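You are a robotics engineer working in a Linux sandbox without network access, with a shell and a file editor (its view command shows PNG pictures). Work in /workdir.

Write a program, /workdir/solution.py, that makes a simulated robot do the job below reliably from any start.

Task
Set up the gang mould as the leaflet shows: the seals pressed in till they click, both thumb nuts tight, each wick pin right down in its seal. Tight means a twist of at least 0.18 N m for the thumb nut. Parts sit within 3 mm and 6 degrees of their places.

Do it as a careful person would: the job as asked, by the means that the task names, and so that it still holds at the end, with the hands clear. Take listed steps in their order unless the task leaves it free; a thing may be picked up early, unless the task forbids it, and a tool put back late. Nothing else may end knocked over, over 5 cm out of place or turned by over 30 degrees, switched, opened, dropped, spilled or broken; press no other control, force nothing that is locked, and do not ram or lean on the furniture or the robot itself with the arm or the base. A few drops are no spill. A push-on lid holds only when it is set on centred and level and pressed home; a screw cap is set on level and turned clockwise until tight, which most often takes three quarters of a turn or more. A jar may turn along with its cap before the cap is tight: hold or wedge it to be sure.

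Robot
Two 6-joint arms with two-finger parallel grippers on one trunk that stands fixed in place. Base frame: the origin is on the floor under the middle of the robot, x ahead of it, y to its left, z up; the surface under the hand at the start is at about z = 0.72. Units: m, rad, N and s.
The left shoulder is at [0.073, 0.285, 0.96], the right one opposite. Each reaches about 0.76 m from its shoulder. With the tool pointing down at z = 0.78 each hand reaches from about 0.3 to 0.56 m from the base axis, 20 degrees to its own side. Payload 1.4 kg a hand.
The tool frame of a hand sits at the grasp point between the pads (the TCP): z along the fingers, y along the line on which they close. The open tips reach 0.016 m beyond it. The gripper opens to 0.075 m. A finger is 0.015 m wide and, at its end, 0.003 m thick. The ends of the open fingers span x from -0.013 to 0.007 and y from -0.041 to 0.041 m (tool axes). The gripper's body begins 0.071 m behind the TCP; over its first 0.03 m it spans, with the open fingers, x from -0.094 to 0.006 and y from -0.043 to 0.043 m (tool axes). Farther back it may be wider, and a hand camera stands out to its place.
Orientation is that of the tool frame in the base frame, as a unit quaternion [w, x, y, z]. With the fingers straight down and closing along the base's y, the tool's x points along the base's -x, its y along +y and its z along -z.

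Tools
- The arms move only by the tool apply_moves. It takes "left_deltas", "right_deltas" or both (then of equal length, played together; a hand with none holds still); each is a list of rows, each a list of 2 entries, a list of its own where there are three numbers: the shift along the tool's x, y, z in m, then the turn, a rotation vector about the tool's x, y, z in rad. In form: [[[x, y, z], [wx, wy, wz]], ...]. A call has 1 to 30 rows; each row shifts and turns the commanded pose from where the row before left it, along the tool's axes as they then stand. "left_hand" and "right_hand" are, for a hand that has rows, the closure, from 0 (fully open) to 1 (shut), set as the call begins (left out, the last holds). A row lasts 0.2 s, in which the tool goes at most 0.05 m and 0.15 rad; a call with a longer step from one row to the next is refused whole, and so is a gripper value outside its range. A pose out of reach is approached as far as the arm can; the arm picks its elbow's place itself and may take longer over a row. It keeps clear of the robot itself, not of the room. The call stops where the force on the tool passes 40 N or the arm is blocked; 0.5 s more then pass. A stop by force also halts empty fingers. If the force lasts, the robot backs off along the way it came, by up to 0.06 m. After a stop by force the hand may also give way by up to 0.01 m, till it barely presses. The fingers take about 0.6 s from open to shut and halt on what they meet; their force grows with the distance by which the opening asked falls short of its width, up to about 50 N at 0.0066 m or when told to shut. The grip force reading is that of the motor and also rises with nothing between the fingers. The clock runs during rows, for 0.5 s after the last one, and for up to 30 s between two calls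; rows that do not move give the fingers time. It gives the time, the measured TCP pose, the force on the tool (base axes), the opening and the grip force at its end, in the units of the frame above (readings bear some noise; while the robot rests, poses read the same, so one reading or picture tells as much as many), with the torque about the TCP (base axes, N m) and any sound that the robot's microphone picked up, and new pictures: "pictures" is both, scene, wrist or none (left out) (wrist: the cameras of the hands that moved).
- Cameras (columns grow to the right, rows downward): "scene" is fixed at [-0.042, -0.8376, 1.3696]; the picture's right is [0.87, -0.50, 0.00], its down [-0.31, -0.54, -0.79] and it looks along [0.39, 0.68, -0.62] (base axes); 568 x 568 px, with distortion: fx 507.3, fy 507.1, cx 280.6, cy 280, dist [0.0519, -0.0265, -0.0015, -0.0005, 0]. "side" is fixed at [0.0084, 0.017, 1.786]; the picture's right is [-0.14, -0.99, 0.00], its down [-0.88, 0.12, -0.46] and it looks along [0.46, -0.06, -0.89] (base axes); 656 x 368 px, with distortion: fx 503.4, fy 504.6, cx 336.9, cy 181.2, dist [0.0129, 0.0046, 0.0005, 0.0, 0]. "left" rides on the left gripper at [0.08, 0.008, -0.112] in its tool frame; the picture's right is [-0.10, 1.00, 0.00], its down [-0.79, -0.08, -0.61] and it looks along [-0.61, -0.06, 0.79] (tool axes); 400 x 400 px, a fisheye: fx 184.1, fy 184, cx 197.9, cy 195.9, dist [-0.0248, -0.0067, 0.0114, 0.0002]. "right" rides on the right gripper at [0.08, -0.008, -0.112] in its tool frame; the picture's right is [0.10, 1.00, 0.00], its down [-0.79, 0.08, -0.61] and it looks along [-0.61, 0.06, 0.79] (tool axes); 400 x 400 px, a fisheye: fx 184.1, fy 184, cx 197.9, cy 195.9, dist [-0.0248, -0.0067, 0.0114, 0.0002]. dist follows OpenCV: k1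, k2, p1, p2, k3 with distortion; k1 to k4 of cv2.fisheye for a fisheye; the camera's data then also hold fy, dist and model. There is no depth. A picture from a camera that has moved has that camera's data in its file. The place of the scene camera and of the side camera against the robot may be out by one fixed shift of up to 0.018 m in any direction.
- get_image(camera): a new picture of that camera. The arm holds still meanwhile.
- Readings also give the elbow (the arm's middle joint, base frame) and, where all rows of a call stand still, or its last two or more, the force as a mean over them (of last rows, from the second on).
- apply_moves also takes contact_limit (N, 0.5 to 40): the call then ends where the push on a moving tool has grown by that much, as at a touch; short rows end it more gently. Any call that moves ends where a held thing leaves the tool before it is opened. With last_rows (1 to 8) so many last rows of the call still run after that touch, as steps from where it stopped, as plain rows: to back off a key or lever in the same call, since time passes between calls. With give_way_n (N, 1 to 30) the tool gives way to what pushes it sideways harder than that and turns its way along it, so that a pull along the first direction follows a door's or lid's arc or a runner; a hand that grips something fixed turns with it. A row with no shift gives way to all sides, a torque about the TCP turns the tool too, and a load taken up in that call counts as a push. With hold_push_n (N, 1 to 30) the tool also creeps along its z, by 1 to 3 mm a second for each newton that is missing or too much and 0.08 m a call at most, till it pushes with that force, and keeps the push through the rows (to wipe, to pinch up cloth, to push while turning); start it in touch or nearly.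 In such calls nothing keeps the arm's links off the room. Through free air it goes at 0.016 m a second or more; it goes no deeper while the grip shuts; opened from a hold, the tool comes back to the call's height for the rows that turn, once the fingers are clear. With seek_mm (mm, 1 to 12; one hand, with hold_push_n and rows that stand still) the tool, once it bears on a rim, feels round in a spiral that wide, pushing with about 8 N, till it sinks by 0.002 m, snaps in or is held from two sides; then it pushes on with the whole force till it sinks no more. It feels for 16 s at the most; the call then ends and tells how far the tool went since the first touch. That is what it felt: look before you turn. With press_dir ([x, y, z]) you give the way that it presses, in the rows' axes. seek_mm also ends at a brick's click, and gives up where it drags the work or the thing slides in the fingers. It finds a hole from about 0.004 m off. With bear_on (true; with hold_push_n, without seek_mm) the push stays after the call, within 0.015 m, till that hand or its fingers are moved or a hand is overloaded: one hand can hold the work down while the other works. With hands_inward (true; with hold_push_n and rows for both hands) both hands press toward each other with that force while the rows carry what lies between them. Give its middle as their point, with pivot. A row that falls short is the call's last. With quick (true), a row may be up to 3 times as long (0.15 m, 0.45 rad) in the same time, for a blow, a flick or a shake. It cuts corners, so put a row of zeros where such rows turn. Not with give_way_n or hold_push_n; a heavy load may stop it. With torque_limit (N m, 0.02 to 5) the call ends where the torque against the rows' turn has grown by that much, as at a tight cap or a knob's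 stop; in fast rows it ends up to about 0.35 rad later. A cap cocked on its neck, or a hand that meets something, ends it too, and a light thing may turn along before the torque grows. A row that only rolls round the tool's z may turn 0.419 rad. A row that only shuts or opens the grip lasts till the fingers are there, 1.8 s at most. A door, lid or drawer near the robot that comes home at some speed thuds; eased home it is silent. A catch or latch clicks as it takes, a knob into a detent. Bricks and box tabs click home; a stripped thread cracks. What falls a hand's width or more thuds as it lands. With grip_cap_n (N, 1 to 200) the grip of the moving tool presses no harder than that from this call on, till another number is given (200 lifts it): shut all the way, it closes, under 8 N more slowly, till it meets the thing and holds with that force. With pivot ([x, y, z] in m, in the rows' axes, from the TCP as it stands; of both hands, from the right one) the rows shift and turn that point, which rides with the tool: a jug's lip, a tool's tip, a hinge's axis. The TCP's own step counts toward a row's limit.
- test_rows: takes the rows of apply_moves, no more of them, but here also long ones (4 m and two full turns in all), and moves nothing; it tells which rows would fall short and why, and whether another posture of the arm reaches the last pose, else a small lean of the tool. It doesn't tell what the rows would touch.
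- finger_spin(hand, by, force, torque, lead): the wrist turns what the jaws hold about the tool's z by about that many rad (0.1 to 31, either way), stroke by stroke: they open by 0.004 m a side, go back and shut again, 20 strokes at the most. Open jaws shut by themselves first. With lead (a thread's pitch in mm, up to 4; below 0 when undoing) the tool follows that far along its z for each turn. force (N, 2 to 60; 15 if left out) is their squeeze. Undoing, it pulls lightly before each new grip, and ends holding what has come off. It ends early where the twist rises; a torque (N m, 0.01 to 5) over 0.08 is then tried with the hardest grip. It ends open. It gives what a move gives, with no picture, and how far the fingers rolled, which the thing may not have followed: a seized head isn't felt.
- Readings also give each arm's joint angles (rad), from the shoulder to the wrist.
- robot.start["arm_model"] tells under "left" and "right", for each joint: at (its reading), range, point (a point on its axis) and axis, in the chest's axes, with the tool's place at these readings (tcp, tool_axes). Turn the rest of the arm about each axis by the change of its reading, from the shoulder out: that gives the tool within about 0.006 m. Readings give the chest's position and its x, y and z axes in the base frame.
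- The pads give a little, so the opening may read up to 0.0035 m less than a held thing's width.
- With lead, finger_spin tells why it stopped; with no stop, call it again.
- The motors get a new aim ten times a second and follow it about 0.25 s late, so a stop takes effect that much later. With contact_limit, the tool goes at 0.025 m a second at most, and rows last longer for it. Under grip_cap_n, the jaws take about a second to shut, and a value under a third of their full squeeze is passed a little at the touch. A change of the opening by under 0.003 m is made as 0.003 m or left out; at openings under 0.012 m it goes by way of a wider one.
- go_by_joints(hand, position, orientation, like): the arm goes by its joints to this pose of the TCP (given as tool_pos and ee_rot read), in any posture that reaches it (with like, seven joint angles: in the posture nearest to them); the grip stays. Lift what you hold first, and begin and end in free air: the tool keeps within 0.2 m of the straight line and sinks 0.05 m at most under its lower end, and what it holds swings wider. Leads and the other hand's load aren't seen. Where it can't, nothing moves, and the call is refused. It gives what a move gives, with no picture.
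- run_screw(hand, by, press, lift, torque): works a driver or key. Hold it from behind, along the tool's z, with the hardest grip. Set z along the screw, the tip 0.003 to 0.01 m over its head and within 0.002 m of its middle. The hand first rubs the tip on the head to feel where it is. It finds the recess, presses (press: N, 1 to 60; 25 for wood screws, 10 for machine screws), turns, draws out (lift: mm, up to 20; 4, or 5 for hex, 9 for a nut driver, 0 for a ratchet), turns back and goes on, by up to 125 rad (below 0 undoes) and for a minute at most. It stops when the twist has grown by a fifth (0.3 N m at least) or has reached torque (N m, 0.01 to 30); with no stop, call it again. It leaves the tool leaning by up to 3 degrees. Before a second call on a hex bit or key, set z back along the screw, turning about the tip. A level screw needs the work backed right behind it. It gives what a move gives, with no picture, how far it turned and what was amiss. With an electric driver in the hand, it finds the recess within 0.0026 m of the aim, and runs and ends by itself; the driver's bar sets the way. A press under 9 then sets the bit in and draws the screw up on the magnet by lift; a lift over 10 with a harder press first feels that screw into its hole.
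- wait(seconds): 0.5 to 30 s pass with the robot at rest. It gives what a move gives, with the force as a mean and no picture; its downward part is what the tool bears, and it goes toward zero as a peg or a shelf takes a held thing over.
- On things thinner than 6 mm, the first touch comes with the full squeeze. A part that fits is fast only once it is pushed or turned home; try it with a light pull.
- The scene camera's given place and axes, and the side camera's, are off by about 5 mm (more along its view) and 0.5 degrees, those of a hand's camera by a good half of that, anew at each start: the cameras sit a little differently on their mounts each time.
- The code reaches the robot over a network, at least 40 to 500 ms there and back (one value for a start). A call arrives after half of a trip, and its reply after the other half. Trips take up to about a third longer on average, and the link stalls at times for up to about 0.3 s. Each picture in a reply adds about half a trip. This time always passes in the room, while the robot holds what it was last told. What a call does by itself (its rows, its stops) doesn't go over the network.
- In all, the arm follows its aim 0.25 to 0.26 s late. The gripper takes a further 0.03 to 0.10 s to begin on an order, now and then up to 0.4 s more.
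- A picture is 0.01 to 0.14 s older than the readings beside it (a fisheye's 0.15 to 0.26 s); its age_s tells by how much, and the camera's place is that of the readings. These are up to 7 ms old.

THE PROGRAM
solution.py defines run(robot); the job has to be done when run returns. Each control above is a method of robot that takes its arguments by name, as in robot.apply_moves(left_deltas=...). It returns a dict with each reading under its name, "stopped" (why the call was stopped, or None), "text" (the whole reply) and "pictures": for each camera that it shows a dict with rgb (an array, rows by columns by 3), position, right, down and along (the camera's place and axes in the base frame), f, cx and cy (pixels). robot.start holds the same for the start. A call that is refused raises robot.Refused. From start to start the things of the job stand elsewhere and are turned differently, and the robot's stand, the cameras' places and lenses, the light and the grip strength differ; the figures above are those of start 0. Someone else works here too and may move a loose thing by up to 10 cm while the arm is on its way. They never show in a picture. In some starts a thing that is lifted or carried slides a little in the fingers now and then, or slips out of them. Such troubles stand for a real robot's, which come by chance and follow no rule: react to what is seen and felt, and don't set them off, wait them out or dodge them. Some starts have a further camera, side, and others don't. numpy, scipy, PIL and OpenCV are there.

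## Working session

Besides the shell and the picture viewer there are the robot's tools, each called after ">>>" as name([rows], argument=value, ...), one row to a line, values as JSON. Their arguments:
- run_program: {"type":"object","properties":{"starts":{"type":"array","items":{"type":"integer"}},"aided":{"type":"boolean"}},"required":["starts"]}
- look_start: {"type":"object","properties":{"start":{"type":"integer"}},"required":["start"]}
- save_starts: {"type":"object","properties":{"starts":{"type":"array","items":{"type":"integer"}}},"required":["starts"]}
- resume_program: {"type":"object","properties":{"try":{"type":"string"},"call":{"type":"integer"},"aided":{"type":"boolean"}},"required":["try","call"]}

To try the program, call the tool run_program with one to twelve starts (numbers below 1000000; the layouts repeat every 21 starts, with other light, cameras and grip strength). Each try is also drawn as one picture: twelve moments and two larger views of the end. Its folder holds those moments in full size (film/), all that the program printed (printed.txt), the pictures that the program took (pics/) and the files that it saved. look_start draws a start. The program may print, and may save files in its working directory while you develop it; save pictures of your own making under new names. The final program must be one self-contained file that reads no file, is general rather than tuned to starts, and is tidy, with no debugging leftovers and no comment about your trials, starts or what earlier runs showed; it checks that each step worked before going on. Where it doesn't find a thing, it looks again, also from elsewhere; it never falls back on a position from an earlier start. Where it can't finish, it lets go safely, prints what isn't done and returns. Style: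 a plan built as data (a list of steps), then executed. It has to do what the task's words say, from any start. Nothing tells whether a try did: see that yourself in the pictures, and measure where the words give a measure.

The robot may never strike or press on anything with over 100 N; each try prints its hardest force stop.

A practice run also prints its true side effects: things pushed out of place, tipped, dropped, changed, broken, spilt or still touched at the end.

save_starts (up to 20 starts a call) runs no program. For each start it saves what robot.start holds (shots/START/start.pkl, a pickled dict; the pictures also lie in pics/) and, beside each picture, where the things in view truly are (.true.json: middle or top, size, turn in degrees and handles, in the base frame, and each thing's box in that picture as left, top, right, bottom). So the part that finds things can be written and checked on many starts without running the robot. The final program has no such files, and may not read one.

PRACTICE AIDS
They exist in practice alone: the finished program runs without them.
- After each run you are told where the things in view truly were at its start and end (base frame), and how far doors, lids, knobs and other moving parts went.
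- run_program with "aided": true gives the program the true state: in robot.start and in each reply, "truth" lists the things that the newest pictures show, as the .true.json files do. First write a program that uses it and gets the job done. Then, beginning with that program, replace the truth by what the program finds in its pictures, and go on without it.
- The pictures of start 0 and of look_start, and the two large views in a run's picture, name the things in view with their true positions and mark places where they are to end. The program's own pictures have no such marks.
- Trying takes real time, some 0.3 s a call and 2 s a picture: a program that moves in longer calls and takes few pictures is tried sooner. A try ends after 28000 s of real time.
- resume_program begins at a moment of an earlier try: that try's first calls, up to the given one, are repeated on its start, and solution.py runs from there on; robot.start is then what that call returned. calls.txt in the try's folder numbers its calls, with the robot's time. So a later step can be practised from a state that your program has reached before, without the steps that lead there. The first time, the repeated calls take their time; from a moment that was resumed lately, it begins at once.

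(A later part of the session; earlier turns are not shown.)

>>> run_program(starts=[147,148,149,150,151,152,153,154,155,157,158,159])

```text
start 147: the program ran to its end; ended at 1419 s after 647 calls; force stops 0; side effects: none; picture: runs/029_start147/film.png
truly, at the start (base frame, m): mould tube middle [0.263, -0.019, 0.772], turned -95.0 degrees; centring cap middle [0.556, -0.224, 0.729], turned -9.0 degrees; wick pin middle [0.559, -0.316, 0.797], turned -90.0 degrees; mould tube middle [0.464, 0.217, 0.772], turned 19.0 degrees; centring cap middle [0.341, -0.332, 0.729], turned 80.0 degrees; wick pin middle [0.559, -0.362, 0.797], turned -90.0 degrees; mould tube middle [0.627, 0.21, 0.772], turned 52.0 degrees; centring cap middle [0.418, -0.318, 0.729], turned -104.0 degrees; wick pin middle [0.56, -0.407, 0.797], turned -90.0 degrees; mould tube middle [0.516, 0.334, 0.772], turned 174.0 degrees; centring cap middle [0.355, -0.55, 0.729], turned 24.0 degrees; wick pin middle [0.561, -0.454, 0.797], turned -90.0 degrees; clamp plate middle [0.34, -0.085, 0.736], turned -90.0 degrees; tip seal middle [0.292, 0.127, 0.729], turned -106.0 degrees; tip seal middle [0.298, 0.261, 0.729], turned -115.0 degrees; tip seal middle [0.376, 0.136, 0.729], turned -97.0 degrees
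truly, at the end (base frame, m): mould tube middle [0.474, -0.166, 0.792], turned -125.0 degrees; centring cap middle [0.474, -0.166, 0.846], turned -110.0 degrees; wick pin middle [0.475, -0.004, 0.808], turned -50.0 degrees; mould tube middle [0.474, -0.112, 0.792], turned -21.0 degrees; centring cap middle [0.475, -0.06, 0.846], turned 174.0 degrees; wick pin middle [0.475, -0.059, 0.808], turned -49.0 degrees; mould tube middle [0.475, -0.004, 0.792], turned 1.0 degrees; centring cap middle [0.474, -0.113, 0.846], turned -21.0 degrees; wick pin middle [0.474, -0.113, 0.808], turned -60.0 degrees; mould tube middle [0.475, -0.058, 0.792], turned 114.0 degrees; centring cap middle [0.475, -0.005, 0.846], turned 107.0 degrees; wick pin middle [0.474, -0.166, 0.808], turned -49.0 degrees; clamp plate middle [0.475, -0.085, 0.82], turned -90.0 degrees; tip seal middle [0.475, -0.166, 0.741], turned -108.0 degrees; tip seal middle [0.475, -0.058, 0.741], turned -94.0 degrees; tip seal middle [0.475, -0.112, 0.741], turned -126.0 degrees

start 148: the program ran to its end; ended at 1377 s after 674 calls; force stops 0; side effects: none; picture: runs/029_start148/film.png
truly, at the start (base frame, m): mould tube middle [0.413, 0.264, 0.772], turned -55.0 degrees; centring cap middle [0.586, -0.282, 0.729], turned 101.0 degrees; wick pin middle [0.509, -0.216, 0.797], turned -90.0 degrees; mould tube middle [0.399, 0.441, 0.772], turned -148.0 degrees; centring cap middle [0.25, -0.288, 0.729], turned 110.0 degrees; wick pin middle [0.509, -0.262, 0.797], turned -90.0 degrees; mould tube middle [0.562, 0.31, 0.772], turned -7.0 degrees; centring cap middle [0.294, -0.377, 0.729], turned 172.0 degrees; wick pin middle [0.51, -0.307, 0.797], turned -90.0 degrees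; mould tube middle [0.649, 0.331, 0.772], turned 164.0 degrees; centring cap middle [0.509, -0.067, 0.729], turned 101.0 degrees; wick pin middle [0.511, -0.354, 0.797], turned -90.0 degrees; clamp plate middle [0.29, 0.015, 0.736], turned -90.0 degrees; tip seal middle [0.228, 0.292, 0.729], turned -25.0 degrees; tip seal middle [0.241, 0.425, 0.729], turned 43.0 degrees; tip seal middle [0.337, 0.209, 0.729], turned -93.0 degrees
truly, at the end (base frame, m): mould tube middle [0.425, -0.067, 0.792], turned -95.0 degrees; centring cap middle [0.425, -0.066, 0.846], turned 91.0 degrees; wick pin middle [0.424, 0.041, 0.808], turned -62.0 degrees; mould tube middle [0.425, -0.013, 0.792], turned 121.0 degrees; centring cap middle [0.424, 0.041, 0.846], turned 102.0 degrees; wick pin middle [0.424, -0.013, 0.808], turned -63.0 degrees; mould tube middle [0.425, 0.042, 0.792], turned -78.0 degrees; centring cap middle [0.424, 0.095, 0.846], turned -67.0 degrees; wick pin middle [0.425, -0.067, 0.808], turned -53.0 degrees; mould tube middle [0.425, 0.096, 0.792], turned 114.0 degrees; centring cap middle [0.424, -0.013, 0.846], turned -119.0 degrees; wick pin middle [0.424, 0.095, 0.808], turned -33.0 degrees; clamp plate middle [0.425, 0.015, 0.82], turned -90.0 degrees; tip seal middle [0.425, 0.096, 0.741], turned -134.0 degrees; tip seal middle [0.425, -0.012, 0.741], turned 43.0 degrees; tip seal middle [0.425, -0.066, 0.741], turned 56.0 degrees
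Could not yet set cap 1 on its tube: the cap is not where it was.

start 149: the program ran to its end; ended at 1310 s after 643 calls; force stops 0; side effects: none; picture: runs/029_start149/film.png
truly, at the start (base frame, m): mould tube middle [0.487, 0.451, 0.772], turned -102.0 degrees; centring cap middle [0.321, -0.049, 0.729], turned 83.0 degrees; wick pin middle [0.609, -0.216, 0.797], turned -90.0 degrees; mould tube middle [0.622, 0.249, 0.772], turned 61.0 degrees; centring cap middle [0.387, -0.374, 0.729], turned 105.0 degrees; wick pin middle [0.609, -0.262, 0.797], turned -90.0 degrees; mould tube middle [0.34, 0.42, 0.772], turned -29.0 degrees; centring cap middle [0.382, -0.197, 0.729], turned -160.0 degrees; wick pin middle [0.61, -0.307, 0.797], turned -90.0 degrees; mould tube middle [0.63, 0.389, 0.772], turned -48.0 degrees; centring cap middle [0.536, -0.41, 0.729], turned -87.0 degrees; wick pin middle [0.611, -0.354, 0.797], turned -90.0 degrees; clamp plate middle [0.39, 0.015, 0.736], turned -90.0 degrees; tip seal middle [0.32, 0.188, 0.729], turned -23.0 degrees; tip seal middle [0.328, 0.274, 0.729], turned -129.0 degrees; tip seal middle [0.524, 0.249, 0.729], turned -99.0 degrees
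truly, at the end (base frame, m): mould tube middle [0.524, -0.066, 0.792], turned 176.0 degrees; centring cap middle [0.525, 0.097, 0.846], turned 108.0 degrees; wick pin middle [0.524, -0.066, 0.808], turned -72.0 degrees; mould tube middle [0.525, 0.042, 0.792], turned 19.0 degrees; centring cap middle [0.524, -0.012, 0.846], turned 174.0 degrees; wick pin middle [0.524, -0.012, 0.808], turned -62.0 degrees; mould tube middle [0.524, -0.012, 0.792], turned -123.0 degrees; centring cap middle [0.524, 0.042, 0.846], turned -142.0 degrees; wick pin middle [0.524, 0.042, 0.808], turned -52.0 degrees; mould tube middle [0.525, 0.096, 0.792], turned -109.0 degrees; centring cap middle [0.524, -0.066, 0.846], turned 3.0 degrees; wick pin middle [0.525, 0.097, 0.808], turned -52.0 degrees; clamp plate middle [0.525, 0.015, 0.82], turned -90.0 degrees; tip seal middle [0.525, -0.012, 0.741], turned -45.0 degrees; tip seal middle [0.525, 0.096, 0.741], turned 109.0 degrees; tip seal middle [0.525, 0.042, 0.741], turned -121.0 degrees
Could not yet press seal 2 in till it clicks: the seal is not where it was.

start 150: the program ran to its end; ended at 1362 s after 660 calls; force stops 0; side effects: none; picture: runs/029_start150/film.png
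truly, at the start (base frame, m): mould tube middle [0.255, -0.058, 0.772], turned 13.0 degrees; centring cap middle [0.264, -0.21, 0.729], turned -34.0 degrees; wick pin middle [0.559, -0.216, 0.797], turned -90.0 degrees; mould tube middle [0.671, 0.365, 0.772], turned -179.0 degrees; centring cap middle [0.341, -0.368, 0.729], turned -101.0 degrees; wick pin middle [0.559, -0.262, 0.797], turned -90.0 degrees; mould tube middle [0.323, 0.431, 0.772], turned -46.0 degrees; centring cap middle [0.386, -0.196, 0.729], turned 65.0 degrees; wick pin middle [0.56, -0.307, 0.797], turned -90.0 degrees; mould tube middle [0.503, 0.385, 0.772], turned 27.0 degrees; centring cap middle [0.415, -0.327, 0.729], turned -86.0 degrees; wick pin middle [0.561, -0.354, 0.797], turned -90.0 degrees; clamp plate middle [0.34, 0.015, 0.736], turned -90.0 degrees; tip seal middle [0.293, 0.241, 0.729], turned -114.0 degrees; tip seal middle [0.29, 0.357, 0.729], turned -66.0 degrees; tip seal middle [0.471, 0.303, 0.729], turned -99.0 degrees
truly, at the end (base frame, m): mould tube middle [0.474, -0.066, 0.792], turned 14.0 degrees; centring cap middle [0.474, 0.096, 0.846], turned -3.0 degrees; wick pin middle [0.474, -0.066, 0.808], turned -70.0 degrees; mould tube middle [0.474, 0.097, 0.792], turned 117.0 degrees; centring cap middle [0.474, -0.012, 0.846], turned -3.0 degrees; wick pin middle [0.474, 0.042, 0.808], turned -50.0 degrees; mould tube middle [0.475, 0.042, 0.792], turned -6.0 degrees; centring cap middle [0.473, -0.067, 0.846], turned 165.0 degrees; wick pin middle [0.474, -0.013, 0.808], turned -60.0 degrees; mould tube middle [0.474, -0.012, 0.792], turned -53.0 degrees; centring cap middle [0.474, 0.042, 0.846], turned -26.0 degrees; wick pin middle [0.474, 0.096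, 0.808], turned -40.0 degrees; clamp plate middle [0.475, 0.016, 0.82], turned -90.0 degrees; tip seal middle [0.475, 0.042, 0.741], turned -95.0 degrees; tip seal middle [0.475, 0.096, 0.741], turned 180.0 degrees; tip seal middle [0.475, -0.012, 0.741], turned -103.0 degrees
Could not yet press seal 4 in till it clicks: the seal is not where it was.

start 151: the program ran to its end; ended at 1526 s after 725 calls; force stops 0; side effects: none; picture: runs/029_start151/film.png
truly, at the start (base frame, m): mould tube middle [0.516, 0.188, 0.772], turned -53.0 degrees; centring cap middle [0.369, -0.335, 0.729], turned -173.0 degrees; wick pin middle [0.609, -0.266, 0.797], turned -90.0 degrees; mould tube middle [0.532, 0.356, 0.772], turned -93.0 degrees; centring cap middle [0.332, -0.263, 0.729], turned 112.0 degrees; wick pin middle [0.609, -0.312, 0.797], turned -90.0 degrees; mould tube middle [0.607, 0.281, 0.772], turned 161.0 degrees; centring cap middle [0.394, -0.408, 0.729], turned 91.0 degrees; wick pin middle [0.61, -0.357, 0.797], turned -90.0 degrees; mould tube middle [0.524, 0.269, 0.772], turned 43.0 degrees; centring cap middle [0.708, -0.3, 0.729], turned -41.0 degrees; wick pin middle [0.611, -0.404, 0.797], turned -90.0 degrees; clamp plate middle [0.39, -0.035, 0.736], turned -90.0 degrees; tip seal middle [0.341, 0.218, 0.729], turned -58.0 degrees; tip seal middle [0.397, 0.346, 0.729], turned 10.0 degrees; tip seal middle [0.407, 0.174, 0.729], turned 91.0 degrees
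truly, at the end (base frame, m): mould tube middle [0.524, -0.008, 0.792], turned -84.0 degrees; centring cap middle [0.524, -0.008, 0.846], turned -92.0 degrees; wick pin middle [0.524, 0.047, 0.808], turned -51.0 degrees; mould tube middle [0.524, -0.116, 0.792], turned -143.0 degrees; centring cap middle [0.525, -0.062, 0.846], turned -164.0 degrees; wick pin middle [0.524, -0.008, 0.808], turned -61.0 degrees; mould tube middle [0.524, 0.046, 0.792], turned 112.0 degrees; centring cap middle [0.524, 0.047, 0.846], turned 163.0 degrees; wick pin middle [0.525, -0.062, 0.808], turned -60.0 degrees; mould tube middle [0.525, -0.062, 0.792], turned -7.0 degrees; centring cap middle [0.524, -0.116, 0.846], turned -132.0 degrees; wick pin middle [0.524, -0.116, 0.808], turned -60.0 degrees; clamp plate middle [0.525, -0.035, 0.82], turned -90.0 degrees; tip seal middle [0.525, 0.046, 0.741], turned 173.0 degrees; tip seal middle [0.525, -0.008, 0.741], turned -30.0 degrees; tip seal middle [0.525, -0.116, 0.741], turned -16.0 degrees
Could not yet set cap 3 on its tube: the cap is not where it was.
Could not yet set cap 4 on its tube: the cap is not where it was.

start 152: the program ran to its end; ended at 1545 s after 757 calls; force stops 0; side effects: none; picture: runs/029_start152/film.png
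truly, at the start (base frame, m): mould tube middle [0.313, 0.32, 0.772], turned -6.0 degrees; centring cap middle [0.209, 0.007, 0.729], turned -64.0 degrees; wick pin middle [0.509, -0.216, 0.797], turned -90.0 degrees; mould tube middle [0.62, 0.327, 0.772], turned 43.0 degrees; centring cap middle [0.392, -0.415, 0.729], turned -99.0 degrees; wick pin middle [0.509, -0.262, 0.797], turned -90.0 degrees; mould tube middle [0.541, 0.254, 0.772], turned 22.0 degrees; centring cap middle [0.586, -0.296, 0.729], turned -82.0 degrees; wick pin middle [0.51, -0.307, 0.797], turned -90.0 degrees; mould tube middle [0.49, 0.366, 0.772], turned 179.0 degrees; centring cap middle [0.251, -0.407, 0.729], turned 135.0 degrees; wick pin middle [0.511, -0.354, 0.797], turned -90.0 degrees; clamp plate middle [0.29, 0.015, 0.736], turned -90.0 degrees; tip seal middle [0.274, 0.225, 0.729], turned -71.0 degrees; tip seal middle [0.282, 0.388, 0.729], turned -28.0 degrees; tip seal middle [0.47, 0.222, 0.729], turned 122.0 degrees
truly, at the end (base frame, m): mould tube middle [0.425, -0.012, 0.792], turned -91.0 degrees; centring cap middle [0.425, -0.065, 0.846], turned -172.0 degrees; wick pin middle [0.425, 0.042, 0.808], turned -82.0 degrees; mould tube middle [0.425, 0.096, 0.792], turned -27.0 degrees; centring cap middle [0.426, 0.097, 0.846], turned -27.0 degrees; wick pin middle [0.425, -0.065, 0.808], turned -32.0 degrees; mould tube middle [0.425, 0.043, 0.792], turned -87.0 degrees; centring cap middle [0.426, -0.012, 0.846], turned 52.0 degrees; wick pin middle [0.426, -0.012, 0.808], turned -61.0 degrees; mould tube middle [0.425, -0.066, 0.792], turned 121.0 degrees; centring cap middle [0.425, 0.041, 0.846], turned 155.0 degrees; wick pin middle [0.425, 0.097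, 0.808], turned -31.0 degrees; clamp plate middle [0.425, 0.015, 0.82], turned -90.0 degrees; tip seal middle [0.425, -0.066, 0.741], turned 50.0 degrees; tip seal middle [0.425, 0.042, 0.741], turned -147.0 degrees; tip seal middle [0.425, 0.096, 0.741], turned 103.0 degrees
Could not yet stand tube 3 on its seal: the left arm stopped: stopped in row 6 (left hand): the held thing left the tool; the commanded pose is now the measured one.
Could not yet push wick pin 1 down into its seal: the pin does not sit right.
Could not yet push wick pin 3 down into its seal: the pin does not sit right.

start 153: the program ran to its end; ended at 1327 s after 676 calls; force stops 0; side effects: none; picture: runs/029_start153/film.png
truly, at the start (base frame, m): mould tube middle [0.525, 0.241, 0.772], turned 93.0 degrees; centring cap middle [0.329, -0.358, 0.729], turned -65.0 degrees; wick pin middle [0.559, -0.216, 0.797], turned -90.0 degrees; mould tube middle [0.524, 0.321, 0.772], turned -110.0 degrees; centring cap middle [0.318, -0.235, 0.729], turned 54.0 degrees; wick pin middle [0.559, -0.262, 0.797], turned -90.0 degrees; mould tube middle [0.259, 0.102, 0.772], turned -44.0 degrees; centring cap middle [0.734, -0.273, 0.729], turned 19.0 degrees; wick pin middle [0.56, -0.307, 0.797], turned -90.0 degrees; mould tube middle [0.298, 0.386, 0.772], turned -60.0 degrees; centring cap middle [0.272, -0.042, 0.729], turned 3.0 degrees; wick pin middle [0.561, -0.354, 0.797], turned -90.0 degrees; clamp plate middle [0.34, 0.015, 0.736], turned -90.0 degrees; tip seal middle [0.295, 0.245, 0.729], turned -111.0 degrees; tip seal middle [0.38, 0.368, 0.729], turned -90.0 degrees; tip seal middle [0.369, 0.241, 0.729], turned 173.0 degrees
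truly, at the end (base frame, m): mould tube middle [0.474, 0.042, 0.792], turned 45.0 degrees; centring cap middle [0.474, 0.043, 0.846], turned 37.0 degrees; wick pin middle [0.473, -0.066, 0.808], turned -72.0 degrees; mould tube middle [0.475, -0.012, 0.792], turned -167.0 degrees; centring cap middle [0.475, -0.012, 0.846], turned 67.0 degrees; wick pin middle [0.474, 0.043, 0.808], turned -53.0 degrees; mould tube middle [0.475, -0.066, 0.792], turned -42.0 degrees; centring cap middle [0.473, -0.066, 0.846], turned -42.0 degrees; wick pin middle [0.475, -0.012, 0.808], turned -62.0 degrees; mould tube middle [0.475, 0.096, 0.792], turned -158.0 degrees; centring cap middle [0.475, 0.097, 0.846], turned 33.0 degrees; wick pin middle [0.475, 0.097, 0.808], turned -48.0 degrees; clamp plate middle [0.475, 0.015, 0.82], turned -90.0 degrees; tip seal middle [0.475, 0.042, 0.741], turned -89.0 degrees; tip seal middle [0.475, 0.096, 0.741], turned -169.0 degrees; tip seal middle [0.475, -0.012, 0.741], turned 156.0 degrees
Could not yet set cap 4 on its tube: the cap is not where it was.

start 154: the program ran to its end; ended at 1602 s after 805 calls; force stops 0; side effects: none; picture: runs/029_start154/film.png
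truly, at the start (base frame, m): mould tube middle [0.338, 0.165, 0.772], turned -9.0 degrees; centring cap middle [0.693, -0.425, 0.729], turned -2.0 degrees; wick pin middle [0.559, -0.366, 0.797], turned -90.0 degrees; mould tube middle [0.515, 0.102, 0.772], turned 178.0 degrees; centring cap middle [0.29, -0.46, 0.729], turned -66.0 degrees; wick pin middle [0.559, -0.412, 0.797], turned -90.0 degrees; mould tube middle [0.512, 0.204, 0.772], turned 42.0 degrees; centring cap middle [0.403, -0.399, 0.729], turned 177.0 degrees; wick pin middle [0.56, -0.457, 0.797], turned -90.0 degrees; mould tube middle [0.734, 0.166, 0.772], turned 91.0 degrees; centring cap middle [0.441, -0.541, 0.729], turned 176.0 degrees; wick pin middle [0.561, -0.504, 0.797], turned -90.0 degrees; clamp plate middle [0.34, -0.135, 0.736], turned -90.0 degrees; tip seal middle [0.295, 0.098, 0.729], turned -22.0 degrees; tip seal middle [0.399, 0.318, 0.729], turned -179.0 degrees; tip seal middle [0.416, 0.116, 0.729], turned -78.0 degrees
truly, at the end (base frame, m): mould tube middle [0.474, -0.216, 0.792], turned -61.0 degrees; centring cap middle [0.474, -0.216, 0.846], turned -12.0 degrees; wick pin middle [0.474, -0.054, 0.808], turned -52.0 degrees; mould tube middle [0.474, -0.162, 0.792], turned -164.0 degrees; centring cap middle [0.474, -0.108, 0.846], turned 60.0 degrees; wick pin middle [0.474, -0.108, 0.808], turned -62.0 degrees; mould tube middle [0.475, -0.108, 0.792], turned -1.0 degrees; centring cap middle [0.474, -0.053, 0.846], turned -134.0 degrees; wick pin middle [0.474, -0.163, 0.808], turned -52.0 degrees; mould tube middle [0.475, -0.053, 0.792], turned 83.0 degrees; centring cap middle [0.474, -0.163, 0.846], turned -37.0 degrees; wick pin middle [0.474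, -0.216, 0.808], turned -41.0 degrees; clamp plate middle [0.474, -0.135, 0.82], turned -90.0 degrees; tip seal middle [0.475, -0.216, 0.741], turned 48.0 degrees; tip seal middle [0.475, -0.108, 0.741], turned 139.0 degrees; tip seal middle [0.475, -0.162, 0.741], turned -118.0 degrees
Could not yet press seal 1 in till it clicks: the seal is not where it was.
Could not yet set cap 3 on its tube: the cap is not where it was.
Could not yet set cap 4 on its tube: the cap is not where it was.

start 155: the program ran to its end; ended at 1907 s after 808 calls; force stops 0; side effects: none; picture: runs/029_start155/film.png
truly, at the start (base frame, m): mould tube middle [0.254, 0.34, 0.772], turned 81.0 degrees; centring cap middle [0.424, -0.365, 0.729], turned -134.0 degrees; wick pin middle [0.559, -0.166, 0.797], turned -90.0 degrees; mould tube middle [0.64, 0.406, 0.772], turned -3.0 degrees; centring cap middle [0.433, -0.232, 0.729], turned -52.0 degrees; wick pin middle [0.559, -0.212, 0.797], turned -90.0 degrees; mould tube middle [0.505, 0.311, 0.772], turned -58.0 degrees; centring cap middle [0.339, -0.35, 0.729], turned -3.0 degrees; wick pin middle [0.56, -0.257, 0.797], turned -90.0 degrees; mould tube middle [0.327, 0.443, 0.772], turned -97.0 degrees; centring cap middle [0.324, -0.197, 0.729], turned 9.0 degrees; wick pin middle [0.561, -0.304, 0.797], turned -90.0 degrees; clamp plate middle [0.34, 0.065, 0.736], turned -90.0 degrees; tip seal middle [0.415, 0.295, 0.729], turned -69.0 degrees; tip seal middle [0.337, 0.328, 0.729], turned -62.0 degrees; tip seal middle [0.401, 0.224, 0.729], turned 2.0 degrees
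truly, at the end (base frame, m): mould tube middle [0.475, 0.038, 0.792], turned 102.0 degrees; centring cap middle [0.474, 0.038, 0.846], turned -78.0 degrees; wick pin middle [0.475, -0.015, 0.808], turned -41.0 degrees; mould tube middle [0.476, 0.092, 0.792], turned -64.0 degrees; centring cap middle [0.476, 0.093, 0.846], turned -10.0 degrees; wick pin middle [0.474, 0.038, 0.808], turned -91.0 degrees; mould tube middle [0.475, -0.016, 0.792], turned -93.0 degrees; centring cap middle [0.475, -0.015, 0.846], turned 88.0 degrees; wick pin middle [0.476, 0.093, 0.808], turned -51.0 degrees; mould tube middle [0.475, 0.146, 0.792], turned -114.0 degrees; centring cap middle [0.476, 0.147, 0.846], turned 36.0 degrees; wick pin middle [0.476, 0.147, 0.808], turned -42.0 degrees; clamp plate middle [0.475, 0.066, 0.82], turned -90.0 degrees; tip seal middle [0.475, 0.092, 0.741], turned -125.0 degrees; tip seal middle [0.475, 0.038, 0.741], turned -122.0 degrees; tip seal middle [0.475, 0.146, 0.741], turned -109.0 degrees
Could not yet press seal 3 in till it clicks: the seal is not where it was.
Could not yet stand tube 2 on its seal: the left arm stopped: stopped in row 8 (left hand): the held thing left the tool; the commanded pose is now the measured one.
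Could not yet screw thumb nut 2 tight: the right arm stopped: stopped in row 10 (right hand): the held thing left the tool; the commanded pose is now the measured one.
Could not yet push wick pin 2 down into its seal: the pin does not sit right.
Could not yet push wick pin 3 down into its seal: the pin does not sit right.
Could not yet push wick pin 4 down into its seal: the pin does not sit right.

start 157: the program ran to its end; ended at 1276 s after 649 calls; force stops 0; side effects: none; picture: runs/029_start157/film.png
truly, at the start (base frame, m): mould tube middle [0.354, -0.032, 0.772], turned 93.0 degrees; centring cap middle [0.465, -0.401, 0.729], turned 177.0 degrees; wick pin middle [0.659, -0.316, 0.797], turned -90.0 degrees; mould tube middle [0.529, 0.338, 0.772], turned 36.0 degrees; centring cap middle [0.354, -0.102, 0.729], turned -27.0 degrees; wick pin middle [0.659, -0.362, 0.797], turned -90.0 degrees; mould tube middle [0.647, 0.321, 0.772], turned -2.0 degrees; centring cap middle [0.466, -0.313, 0.729], turned 128.0 degrees; wick pin middle [0.66, -0.407, 0.797], turned -90.0 degrees; mould tube middle [0.637, 0.155, 0.772], turned -143.0 degrees; centring cap middle [0.446, -0.518, 0.729], turned -41.0 degrees; wick pin middle [0.661, -0.454, 0.797], turned -90.0 degrees; clamp plate middle [0.44, -0.085, 0.736], turned -90.0 degrees; tip seal middle [0.406, 0.118, 0.729], turned -67.0 degrees; tip seal middle [0.386, 0.276, 0.729], turned -130.0 degrees; tip seal middle [0.507, 0.154, 0.729], turned -84.0 degrees
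truly, at the end (base frame, m): mould tube middle [0.574, -0.166, 0.792], turned 63.0 degrees; centring cap middle [0.575, -0.057, 0.846], turned -102.0 degrees; wick pin middle [0.575, -0.004, 0.808], turned -61.0 degrees; mould tube middle [0.575, -0.113, 0.792], turned -33.0 degrees; centring cap middle [0.576, -0.166, 0.846], turned -27.0 degrees; wick pin middle [0.575, -0.057, 0.808], turned -50.0 degrees; mould tube middle [0.574, -0.058, 0.792], turned -42.0 degrees; centring cap middle [0.576, -0.112, 0.846], turned 177.0 degrees; wick pin middle [0.576, -0.112, 0.808], turned -60.0 degrees; mould tube middle [0.574, -0.004, 0.792], turned -174.0 degrees; centring cap middle [0.575, -0.004, 0.846], turned 16.0 degrees; wick pin middle [0.575, -0.166, 0.808], turned -70.0 degrees; clamp plate middle [0.574, -0.085, 0.82], turned -90.0 degrees; tip seal middle [0.575, -0.166, 0.741], turned -45.0 degrees; tip seal middle [0.575, -0.004, 0.741], turned -94.0 degrees; tip seal middle [0.575, -0.112, 0.741], turned -91.0 degrees

start 158: the program ran to its end; ended at 1436 s after 641 calls; force stops 0; side effects: none; picture: runs/029_start158/film.png
truly, at the start (base frame, m): mould tube middle [0.463, 0.265, 0.772], turned -113.0 degrees; centring cap middle [0.357, -0.345, 0.729], turned 2.0 degrees; wick pin middle [0.559, -0.266, 0.797], turned -90.0 degrees; mould tube middle [0.643, 0.311, 0.772], turned 90.0 degrees; centring cap middle [0.472, -0.369, 0.729], turned 179.0 degrees; wick pin middle [0.559, -0.312, 0.797], turned -90.0 degrees; mould tube middle [0.424, 0.353, 0.772], turned 139.0 degrees; centring cap middle [0.251, -0.406, 0.729], turned -74.0 degrees; wick pin middle [0.56, -0.357, 0.797], turned -90.0 degrees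; mould tube middle [0.278, 0.276, 0.772], turned -94.0 degrees; centring cap middle [0.249, -0.047, 0.729], turned 80.0 degrees; wick pin middle [0.561, -0.404, 0.797], turned -90.0 degrees; clamp plate middle [0.34, -0.037, 0.736], turned -92.0 degrees; tip seal middle [0.341, 0.159, 0.729], turned -96.0 degrees; tip seal middle [0.339, 0.401, 0.729], turned -53.0 degrees; tip seal middle [0.423, 0.166, 0.729], turned -103.0 degrees
truly, at the end (base frame, m): mould tube middle [0.474, -0.062, 0.792], turned -165.0 degrees; centring cap middle [0.474, -0.009, 0.846], turned 91.0 degrees; wick pin middle [0.474, -0.008, 0.808], turned -61.0 degrees; mould tube middle [0.475, 0.045, 0.792], turned 36.0 degrees; centring cap middle [0.474, -0.062, 0.846], turned -34.0 degrees; wick pin middle [0.475, 0.045, 0.808], turned -51.0 degrees; mould tube middle [0.474, -0.116, 0.792], turned 98.0 degrees; centring cap middle [0.474, -0.116, 0.846], turned -47.0 degrees; wick pin middle [0.474, -0.062, 0.808], turned -50.0 degrees; mould tube middle [0.474, -0.008, 0.792], turned -105.0 degrees; centring cap middle [0.474, 0.045, 0.846], turned 119.0 degrees; wick pin middle [0.474, -0.116, 0.808], turned -59.0 degrees; clamp plate middle [0.475, -0.036, 0.82], turned -90.0 degrees; tip seal middle [0.475, -0.116, 0.741], turned -87.0 degrees; tip seal middle [0.475, -0.062, 0.741], turned -63.0 degrees; tip seal middle [0.475, 0.046, 0.741], turned 123.0 degrees
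Could not yet press seal 4 in till it clicks: the seal is not where it was.

start 159: the program ran to its end; ended at 1602 s after 658 calls; force stops 0; side effects: none; picture: runs/029_start159/film.png
truly, at the start (base frame, m): mould tube middle [0.49, 0.143, 0.772], turned -176.0 degrees; centring cap middle [0.255, -0.188, 0.729], turned -30.0 degrees; wick pin middle [0.559, -0.316, 0.797], turned -90.0 degrees; mould tube middle [0.615, 0.328, 0.772], turned -62.0 degrees; centring cap middle [0.314, -0.308, 0.729], turned 128.0 degrees; wick pin middle [0.559, -0.362, 0.797], turned -90.0 degrees; mould tube middle [0.485, 0.241, 0.772], turned 143.0 degrees; centring cap middle [0.666, -0.521, 0.729], turned 34.0 degrees; wick pin middle [0.56, -0.407, 0.797], turned -90.0 degrees; mould tube middle [0.526, 0.333, 0.772], turned 155.0 degrees; centring cap middle [0.368, -0.397, 0.729], turned 52.0 degrees; wick pin middle [0.561, -0.454, 0.797], turned -90.0 degrees; clamp plate middle [0.34, -0.085, 0.736], turned -90.0 degrees; tip seal middle [0.326, 0.151, 0.729], turned -97.0 degrees; tip seal middle [0.329, 0.299, 0.729], turned 43.0 degrees; tip seal middle [0.396, 0.145, 0.729], turned -89.0 degrees
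truly, at the end (base frame, m): mould tube middle [0.474, -0.166, 0.792], turned 146.0 degrees; centring cap middle [0.475, -0.112, 0.846], turned -27.0 degrees; wick pin middle [0.474, -0.004, 0.808], turned -47.0 degrees; mould tube middle [0.475, -0.004, 0.792], turned -125.0 degrees; centring cap middle [0.474, -0.058, 0.846], turned -130.0 degrees; wick pin middle [0.474, -0.058, 0.808], turned -47.0 degrees; mould tube middle [0.475, -0.112, 0.792], turned 105.0 degrees; centring cap middle [0.473, -0.166, 0.846], turned 88.0 degrees; wick pin middle [0.475, -0.112, 0.808], turned -58.0 degrees; mould tube middle [0.475, -0.058, 0.792], turned 88.0 degrees; centring cap middle [0.474, -0.004, 0.846], turned 115.0 degrees; wick pin middle [0.474, -0.166, 0.808], turned -46.0 degrees; clamp plate middle [0.475, -0.086, 0.82], turned -90.0 degrees; tip seal middle [0.475, -0.166, 0.741], turned -5.0 degrees; tip seal middle [0.475, -0.004, 0.741], turned -105.0 degrees; tip seal middle [0.475, -0.112, 0.741], turned -126.0 degrees
Could not yet stand tube 3 on its seal: the left arm stopped: stopped in row 6 (left hand): the held thing left the tool; the commanded pose is now the measured one.
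```

```bash
cd /workdir; cp -r s s_029; for s in 147 148 149 150 151 152 153 154 155 157 158 159; do echo "== $s $(tail -1 runs/029_start$s/notes.txt)"; grep "torque grew\|seen nut" runs/029_start$s/notes.txt | cut -c1-150 | sed 's/stopped in row/row/' | tr '\n' '|' | sed 's/  */ /g' | cut -c1-1100; echo; done
```

```text
== 147 real 2536 sim 1419.3 calls 647 cpu 60
 seen nut 67 [0.82, 0.49] [0.7, 0.2, 6.4, 7.0, -12.8, -0.0]| ! 357 row 3 (right hand): the torque grew by the amount asked; the commanded pose is now the measured one| ! 361 row 3 (right hand): the torque grew by the amount asked; the commanded pose is now the measured one| seen nut 66 [0.68, 0.46] [0.6, -0.1, 0.9, 23.0, -1.6, 0.0]| seen nut 75 [0.73, 0.51] [-0.1, -0.3, 7.4, -2.9, -4.0, 0.0]| ! 434 row 6 (left hand): the torque grew by the amount asked; the commanded pose is now the measured one| ! 438 row 6 (left hand): the torque grew by the amount asked; the commanded pose is now the measured one| seen nut 66 [0.7, 0.41] [-0.6, -0.4, 0.5, 0.8, -8.1, -0.0]|

== 148 real 2481 sim 1377.3 calls 674 cpu 67
 seen nut 67 [0.67, 0.55] [0.2, 0.7, 6.9, 6.7, -3.0, -0.0]| ! 357 row 3 (right hand): the torque grew by the amount asked; the commanded pose is now the measured one| ! 361 row 3 (right hand): the torque grew by the amount asked; the commanded pose is now the measured one| seen nut 66 [0.7, 0.45] [-0.3, -0.0, 0.0, -2.9, -3.9, -0.0]| seen nut 74 [0.81, 0.46] [-0.9, -0.4, 7.7, 8.6, 3.2, 0.0]| ! 436 row 3 (left hand): the torque grew by the amount asked; the commanded pose is now the measured one| ! 440 row 3 (left hand): the torque grew by the amount asked; the commanded pose is now the measured one| seen nut 66 [0.86, 0.41] [-0.7, -0.5, 1.0, 9.6, -13.6, 0.0]|

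== 149 real 2487 sim 1310.2 calls 643 cpu 68
 seen nut 67 [0.69, 0.54] [0.2, -0.1, 7.3, -5.2, 8.3, 0.0]| ! 352 row 4 (right hand): the torque grew by the amount asked; the commanded pose is now the measured one| ! 356 row 5 (right hand): the torque grew by the amount asked; the commanded pose is now the measured one| seen nut 67 [0.48, 0.47] [-0.1, -0.5, 0.4, 14.9, 1.6, -0.0]| seen nut 78 [0.81, 0.46] [0.4, 0.1, 7.2, 0.5, 2.2, 0.0]| ! 438 row 3 (left hand): the torque grew by the amount asked; the commanded pose is now the measured one| ! 442 row 3 (left hand): the torque grew by the amount asked; the commanded pose is now the measured one| seen nut 66 [0.61, 0.44] [-0.2, -0.5, 0.1, 5.7, -7.3, 0.0]|

== 150 real 2414 sim 1362.3 calls 660 cpu 69
 seen nut 67 [0.72, 0.57] [0.7, 0.1, 7.0, -3.7, -7.4, -0.0]| ! 386 row 3 (right hand): the torque grew by the amount asked; the commanded pose is now the measured one| ! 390 row 3 (right hand): the torque grew by the amount asked; the commanded pose is now the measured one| seen nut 67 [0.57, 0.54] [0.4, 0.1, 0.3, 12.2, 1.8, 0.0]| seen nut 77 [0.75, 0.52] [0.4, -0.1, 7.3, 10.6, 10.8, -0.0]| ! 462 row 3 (left hand): the torque grew by the amount asked; the commanded pose is now the measured one| ! 466 row 3 (left hand): the torque grew by the amount asked; the commanded pose is now the measured one| seen nut 66 [0.77, 0.47] [0.2, -0.8, 0.2, 9.4, 0.7, 0.0]|

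== 151 real 2834 sim 1525.6 calls 725 cpu 77
 seen nut 67 [0.69, 0.59] [-0.7, -0.3, 8.6, -0.4, -0.7, -0.0]| ! 326 row 3 (right hand): the torque grew by the amount asked; the commanded pose is now the measured one| ! 330 row 3 (right hand): the torque grew by the amount asked; the commanded pose is now the measured one| seen nut 67 [0.58, 0.52] [0.6, -0.9, 1.3, 5.6, 3.7, -0.0]| seen nut 77 [0.79, 0.48] [0.6, -0.3, 7.4, -4.5, 2.1, -0.0]| ! 406 row 5 (left hand): the torque grew by the amount asked; the commanded pose is now the measured one| ! 410 row 3 (left hand): the torque grew by the amount asked; the commanded pose is now the measured one| seen nut 67 [0.73, 0.44] [-0.6, -1.0, 1.1, -1.1, 2.7, 0.0]|

== 152 real 2675 sim 1545.2 calls 757 cpu 129
 seen nut 66 [0.74, 0.62] [0.6, 0.7, 5.9, -2.6, -5.8, -0.0]| ! 457 row 3 (right hand): the torque grew by the amount asked; the commanded pose is now the measured one| ! 461 row 3 (right hand): the torque grew by the amount asked; the commanded pose is now the measured one| seen nut 66 [0.65, 0.53] [-0.2, -0.9, 0.6, 21.1, 20.9, 0.0]| seen nut 75 [0.67, 0.54] [-0.7, -0.8, 8.1, 5.0, -1.3, 0.0]| ! 535 row 3 (left hand): the torque grew by the amount asked; the commanded pose is now the measured one| ! 539 row 3 (left hand): the torque grew by the amount asked; the commanded pose is now the measured one| seen nut 66 [0.74, 0.44] [-0.5, -0.2, 0.7, 1.3, -27.3, 0.0]|

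== 153 real 2540 sim 1327.1 calls 676 cpu 72
 seen nut 67 [0.61, 0.66] [0.2, 0.3, 7.5, 0.0, 0.5, 0.0]| ! 315 row 4 (right hand): the torque grew by the amount asked; the commanded pose is now the measured one| ! 319 row 4 (right hand): the torque grew by the amount asked; the commanded pose is now the measured one| seen nut 67 [0.49, 0.64] [0.2, -0.6, 1.2, 9.6, 5.5, 0.0]| seen nut 77 [0.75, 0.6] [0.0, -0.7, 7.6, 4.0, 4.9, 0.0]| ! 389 row 6 (left hand): the torque grew by the amount asked; the commanded pose is now the measured one| ! 393 row 7 (left hand): the torque grew by the amount asked; the commanded pose is now the measured one| seen nut 66 [0.74, 0.48] [-0.1, -0.9, 1.2, -6.3, -1.4, -0.0]|

== 154 real 2777 sim 1601.8 calls 805 cpu 104
 seen nut 66 [0.79, 0.34] [0.8, -0.0, 6.8, -0.1, -14.1, -0.0]| ! 376 row 3 (right hand): the torque grew by the amount asked; the commanded pose is now the measured one| ! 380 row 3 (right hand): the torque grew by the amount asked; the commanded pose is now the measured one| seen nut 66 [0.7, 0.31] [0.5, -0.6, 1.4, 21.1, -1.3, -0.0]| seen nut 66 [0.76, 0.33] [0.4, -0.3, 7.1, 14.0, 19.4, -0.0]| ! 481 row 3 (right hand): the torque grew by the amount asked; the commanded pose is now the measured one| ! 485 row 4 (right hand): the torque grew by the amount asked; the commanded pose is now the measured one| seen nut 67 [0.6, 0.32] [0.1, -0.9, 0.4, 8.4, -13.1, -0.0]|

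== 155 real 3090 sim 1906.6 calls 808 cpu 166
 seen nut 66 [0.64, 0.57] [-0.4, 0.5, 7.5, 18.8, 5.7, 0.0]| ! 435 row 2 (right hand): the torque grew by the amount asked; the commanded pose is now the measured one| ! 439 row 3 (right hand): the torque grew by the amount asked; the commanded pose is now the measured one| seen nut 67 [0.57, 0.49] [0.5, 0.3, -0.1, 14.1, 5.4, -0.0]| seen nut 66 [0.61, 0.59] [-1.1, 0.2, 7.7, -11.6, -4.0, -0.0]| ! 589 row 3 (left hand): the torque grew by the amount asked; the commanded pose is now the measured one| ! 593 row 4 (left hand): the torque grew by the amount asked; the commanded pose is now the measured one| seen nut 66 [0.76, 0.47] [-0.9, -0.2, 1.4, 5.2, -10.8, -0.0]|

== 157 real 2477 sim 1276.2 calls 649 cpu 56
 seen nut 70 [0.7, 0.62] [-1.9, -0.2, 9.1, -0.3, 12.7, -0.0]| ! 356 row 10 (right hand): the torque grew by the amount asked; the commanded pose is now the measured one| ! 360 row 3 (right hand): the torque grew by the amount asked; the commanded pose is now the measured one| seen nut 67 [0.49, 0.57] [-0.1, -0.1, 0.2, -0.8, -9.7, -0.0]| seen nut 76 [0.83, 0.52] [0.1, -0.1, 7.4, -1.7, 3.7, -0.0]| ! 454 row 4 (left hand): the torque grew by the amount asked; the commanded pose is now the measured one| ! 458 row 5 (left hand): the torque grew by the amount asked; the commanded pose is now the measured one| seen nut 67 [0.6, 0.5] [-0.4, -0.0, 0.3, 4.1, 10.2, -0.0]|

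== 158 real 2508 sim 1435.4 calls 641 cpu 65
 seen nut 67 [0.61, 0.59] [0.1, 0.3, 6.9, 7.4, 0.0, 0.0]| ! 367 row 3 (right hand): the torque grew by the amount asked; the commanded pose is now the measured one| ! 371 row 3 (right hand): the torque grew by the amount asked; the commanded pose is now the measured one| seen nut 67 [0.73, 0.53] [0.0, -0.5, 0.7, 4.8, -5.0, -0.0]| seen nut 76 [0.72, 0.51] [-1.2, 0.1, 7.9, 6.2, 6.5, 0.0]| ! 443 row 3 (left hand): the torque grew by the amount asked; the commanded pose is now the measured one| ! 447 row 3 (left hand): the torque grew by the amount asked; the commanded pose is now the measured one| seen nut 66 [0.79, 0.45] [-0.8, -0.0, 1.0, -0.4, -5.9, -0.0]|

== 159 real 2876 sim 1602.1 calls 658 cpu 68
 seen nut 67 [0.76, 0.49] [1.2, 0.8, 6.1, 7.3, -4.5, -0.0]| ! 374 row 3 (right hand): the torque grew by the amount asked; the commanded pose is now the measured one| ! 378 row 3 (right hand): the torque grew by the amount asked; the commanded pose is now the measured one| seen nut 66 [0.7, 0.43] [0.8, 0.3, 0.3, 26.2, 8.4, 0.0]| seen nut 74 [0.69, 0.48] [-1.1, -0.2, 7.9, -1.5, -9.6, -0.0]| ! 452 row 8 (left hand): the torque grew by the amount asked; the commanded pose is now the measured one| ! 456 row 3 (left hand): the torque grew by the amount asked; the commanded pose is now the measured one| seen nut 67 [0.7, 0.41] [-0.8, 0.2, 0.8, 2.7, -10.8, -0.0]|
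```

```bash
cd /workdir && awk '/^move pin/{p=1} p' runs/029_start155/notes.txt | cut -c1-170 | grep -v "rod\|over" | head -150
```

```text
move pin right [2.75, 50.0, 0.0, 49.82] [552.5, -314.3, 724.0] True
   look 688 None
   locate pin 78 0.87 [-1.8, -1.8, -1.4]
   look 690 None
   locate pin 78 0.94 [1.6, -0.2, -0.5]
   settle 0 [-0.3, 0.6, -0.6]
   gripped 11.5 57.4
   look 694 None
   hold 82 1.0 [0.1, 0.1, 0.0, 0.7, 0.0, -0.8] 11.5 tip [1.1, 0.0, 130.4]
   look 696 (241, 0.75, [0.6, -0.8, 0.4])
   hold 82 0.78 [0.0, 0.3, 0.0, 2.1, -0.0, -2.3] 11.5 tip [1.2, -0.1, 130.6]
   look 699 (114, 0.89, [0.1, 0.0, 0.3])
   hold 82 0.87 [0.0, 0.0, 0.0, -2.6, -0.0, 3.2] 11.5 tip [1.2, -0.4, 130.6]
   locate cap 53 0.91 [-0.1, -0.4, 0.2]
   at [2.0, 1.7, -4.6] [-5.0, -6.5] [3.7, 2.8, 2.8] 11.5 need -8.0
   at [-2.2, -3.2, -18.9] [11.5, 14.6] [-0.2, 0.7, -0.6] 11.5 need -8.0
   at [1.3, 1.0, 6.9] [1.1, -0.5] [2.9, 2.8, 0.0] 11.5 need 0
   press 8 0.2 68.0 185.3 [-0.69, -0.77, 1.0]
   at [-0.2, -1.8, -3.2] [3.1, 5.5] [1.2, 0.2, 9.8] 11.5 need 1.0
   press 12 0.4 85.3 216.2 [-0.69, -0.77, 1.0]
   at [0.4, 0.3, -4.0] [-2.1, 1.8] [-5.4, -4.5, 10.8] 11.5 need 1.0
   let go 20.0 [9.3, 9.3, 9.3, 8.3, 7.4, 6.7]
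   look 709 (265, 0.71, [-1.1, 0.8, 0.2])
  seen pin 26 [0.73, 0.91] [1.0, 1.2, -0.3, -12.2, 0.2, 0.0]
== ck 709 t 1694.5 push_pin
move pin right [2.06, 45.0, 0.0, 39.82] [551.5, -267.0, 724.0] True
   look 711 None
   locate pin 78 0.78 [-3.0, -2.7, -0.6]
   look 713 None
   locate pin 78 0.83 [1.5, 0.7, -1.1]
   settle 3 [0.2, -0.4, -1.1]
   gripped 11.5 56.5
   look 720 None
   hold 82 0.99 [-0.1, -0.0, -0.1, 3.3, 0.0, -3.3] 11.5 tip [0.3, 0.0, 130.6]
   look 722 (296, 0.76, [0.6, 0.1, -0.3])
   hold 82 0.85 [-0.0, 0.1, 0.0, 0.4, 0.0, -0.4] 11.5 tip [0.3, 0.0, 130.4]
   look 725 (222, 0.83, [-2.4, -1.1, 0.5])
   hold 82 0.9 [-0.1, 0.1, -0.1, -1.5, 0.0, 1.5] 11.5 tip [0.3, -0.1, 130.4]
   locate cap 54 0.93 [0.3, 0.0, -0.1]
   at [0.4, -0.8, -13.2] [1.4, 5.2] [1.7, 2.0, 0.8] 11.5 need -8.0
   at [1.2, -0.9, 6.9] [-1.8, 3.0] [-0.1, 0.6, 3.3] 11.5 need 0
   press 8 0.0 68.0 200.9 [-0.62, -0.57, 1.0]
   at [-4.1, -1.8, -2.7] [9.8, 9.0] [-3.7, -4.9, 7.2] 11.5 need 1.0
   press 12 0.4 74.4 193.4 [-0.62, -0.57, 1.0]
   at [-0.3, 0.4, -3.4] [1.5, 2.9] [-6.9, -7.2, 11.4] 11.5 need 1.0
   let go 20.0 [9.7, 9.7, 9.0, 8.1, 7.3, 6.7]
   look 735 (444, 0.73, [2.0, -0.1, -0.3])
  seen pin 26 [0.88, 0.95] [7.3, 5.9, -2.7, 1.9, 3.9, -0.0]
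TROUBLE 735 push wick pin 2 down into its seal the pin does not sit right
   look 742 (387, 0.89, [-1.4, -0.3, 0.7])
  seen pin 24 [0.62, 0.93] [0.6, 0.6, -1.1, -3.8, -0.8, 0.0]
== ck 742 t 1763.6 push_pin
move pin right [1.83, 40.0, 10.0, 9.82] [550.2, -222.2, 724.0] True
   look 745 (177, 0.71, [1.2, -0.2, -0.2])
   locate pin 78 0.76 [-2.5, -0.3, -0.9]
   look 747 (87, 0.83, [-0.2, 0.2, 0.2])
   locate pin 78 0.67 [1.8, 0.1, -0.8]
   settle 4 [0.2, 1.0, -1.5]
   gripped 11.5 57.4
   look 755 (108, 0.79, [-1.0, 1.4, -0.6])
   hold 82 0.77 [0.1, -0.1, 0.1, 3.5, 0.0, -2.9] 11.5 tip [0.2, 0.0, 130.4]
   look 757 (443, 0.76, [0.4, 1.6, -1.1])
   hold 82 0.85 [-0.0, 0.1, 0.0, -0.4, 0.0, 0.4] 11.5 tip [0.2, 0.1, 130.6]
   look 760 (389, 0.73, [-1.2, -0.9, -0.6])
   hold 82 0.7 [0.1, 0.0, 0.1, -1.9, 0.0, 1.6] 11.5 tip [0.2, -0.0, 130.6]
   locate cap 56 0.89 [-0.1, 0.2, -0.5]
   at [0.4, 3.3, -4.5] [-9.7, -16.2] [7.6, 6.7, 5.7] 11.5 need -8.0
   at [-2.8, -2.1, -18.4] [18.9, 12.8] [0.5, 0.3, 0.0] 11.5 need -8.0
   at [0.2, 3.1, 9.3] [-4.1, -8.5] [6.4, 5.5, 1.0] 11.5 need 0
   press 8 0.0 54.3 164.7 [-0.55, -0.31, 1.0]
   at [-3.1, -2.6, -3.4] [11.4, 6.0] [-1.2, -1.7, 8.2] 11.5 need 1.0
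   press 12 0.2 71.2 204.5 [-0.55, -0.31, 1.0]
   at [-3.6, -2.6, -4.1] [13.2, 6.9] [-1.0, 0.3, 12.9] 11.5 need 1.0
   let go 20.0 [9.0, 9.0, 8.5, 7.5, 6.7, 6.0]
   look 770 (557, 0.8, [1.0, -0.4, 0.8])
  seen pin 24 [0.88, 0.93] [5.3, 0.9, -3.7, 1.5, -1.3, 0.0]
TROUBLE 770 push wick pin 3 down into its seal the pin does not sit right
   look 777 (403, 0.79, [-0.2, -0.2, -0.5])
  seen pin 26 [0.73, 0.93] [-0.8, -1.3, -1.7, 1.2, -1.4, -0.0]
== ck 777 t 1839.7 push_pin
move pin right [1.37, 35.0, 10.0, 59.82] [550.3, -176.4, 724.0] True
   look 780 (188, 0.71, [0.4, -0.5, -0.0])
   locate pin 78 0.76 [-1.9, -0.3, -0.4]
   look 782 (106, 0.82, [-0.4, 0.4, 0.3])
   locate pin 78 0.67 [-0.0, -0.2, -0.5]
   settle 0 [0.4, -0.7, -0.5]
   gripped 11.5 57.0
   look 786 (114, 0.9, [-0.6, 1.3, -0.4])
   hold 82 0.9 [-0.1, -0.0, -0.1, -1.5, 0.0, 1.0] 11.5 tip [1.5, 0.0, 130.2]
   look 788 (445, 0.75, [0.1, 1.9, -1.2])
   hold 82 0.84 [0.2, 0.0, 0.4, -0.5, 0.0, 0.3] 11.5 tip [1.5, 0.0, 130.0]
   look 791 (275, 0.87, [-0.7, 0.4, -1.7])
   hold 82 0.67 [0.1, -0.1, 0.2, -3.0, 0.0, 2.0] 11.5 tip [1.4, 0.0, 130.5]
   locate cap 55 0.85 [0.6, 0.2, -0.7]
   at [-0.1, 0.3, -12.5] [-0.2, 2.8] [2.2, 2.5, 1.4] 11.5 need -8.0
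   at [1.6, 0.6, 8.6] [-6.2, -3.1] [0.4, 1.0, -0.4] 11.5 need 0
   press 8 0.0 48.0 148.4 [-0.4, -0.38, 1.0]
   at [-1.6, -5.1, -4.1] [8.9, 15.9] [1.6, 0.8, 8.1] 11.5 need 1.0
   press 12 0.2 63.1 184.7 [-0.4, -0.38, 1.0]
   at [-1.3, -5.2, -4.5] [7.6, 14.4] [3.9, 2.9, 12.3] 11.5 need 1.0
   let go 20.0 [8.5, 8.5, 7.8, 6.8, 6.0, 5.4]
   look 800 (287, 0.77, [-0.4, 0.5, 0.8])
  seen pin 24 [0.88, 0.95] [1.4, 4.4, -3.8, -4.8, -12.0, 0.0]
TROUBLE 800 push wick pin 4 down into its seal the pin does not sit right
   look 807 (309, 0.74, [-0.4, -0.3, -0.2])
  seen pin 26 [0.88, 0.95] [0.8, 0.5, -2.1, -5.5, 3.4, 0.0]
== ck 807 t 1902.3 push_pin
real 3090 sim 1906.6 calls 808 cpu 166
```

```bash
cd /workdir && grep -h "heard" runs/02[3-9]*/notes.txt | sed 's/^ *! [0-9]* //' | sort | uniq -c | sort -rn | head; echo; grep "TROUBLE.*left the tool" runs/0*/notes.txt | sed 's/the commanded.*//; s/notes.txt:TROUBLE//; s/: the held thing left the tool;//' | cut -c1-150
```

```text
    136 heard: snap
      6 heard: thud

runs/021_start70/ 95 press seal 3 in till it clicks the left arm stopped: stopped in row 6 (left hand) 
runs/023_start107/ 262 stand tube 4 on its seal the left arm stopped: stopped in row 6 (left hand) 
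runs/023_start116/ 349 screw thumb nut 2 tight the right arm stopped: stopped in row 5 (right hand) 
runs/023_start124/ 275 screw thumb nut 1 tight the right arm stopped: stopped in row 6 (right hand) 
runs/026_start9/ seal the left arm stopped: stopped in row 2 (left hand) 
runs/027_start10/ nut the left arm stopped: stopped in row 8 (left hand) 
runs/028_start127/ 205 stand tube 2 on its seal the left arm stopped: stopped in row 5 (left hand) 
runs/028_start127/ 258 stand tube 2 on its seal the left arm stopped: stopped in row 4 (left hand) 
runs/028_start144/ 219 stand tube 4 on its seal the left arm stopped: stopped in row 5 (left hand) 
runs/028_start145/ 179 stand tube 2 on its seal the right arm stopped: stopped in row 7 (right hand) 
runs/028_start145/ 258 stand tube 2 on its seal the left arm stopped: stopped in row 6 (left hand) 
runs/029_start152/ 232 stand tube 3 on its seal the left arm stopped: stopped in row 6 (left hand) 
runs/029_start155/ 211 stand tube 2 on its seal the left arm stopped: stopped in row 8 (left hand) 
runs/029_start155/ 452 screw thumb nut 2 tight the right arm stopped: stopped in row 10 (right hand) 
runs/029_start159/ 195 stand tube 3 on its seal the left arm stopped: stopped in row 6 (left hand) 
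```

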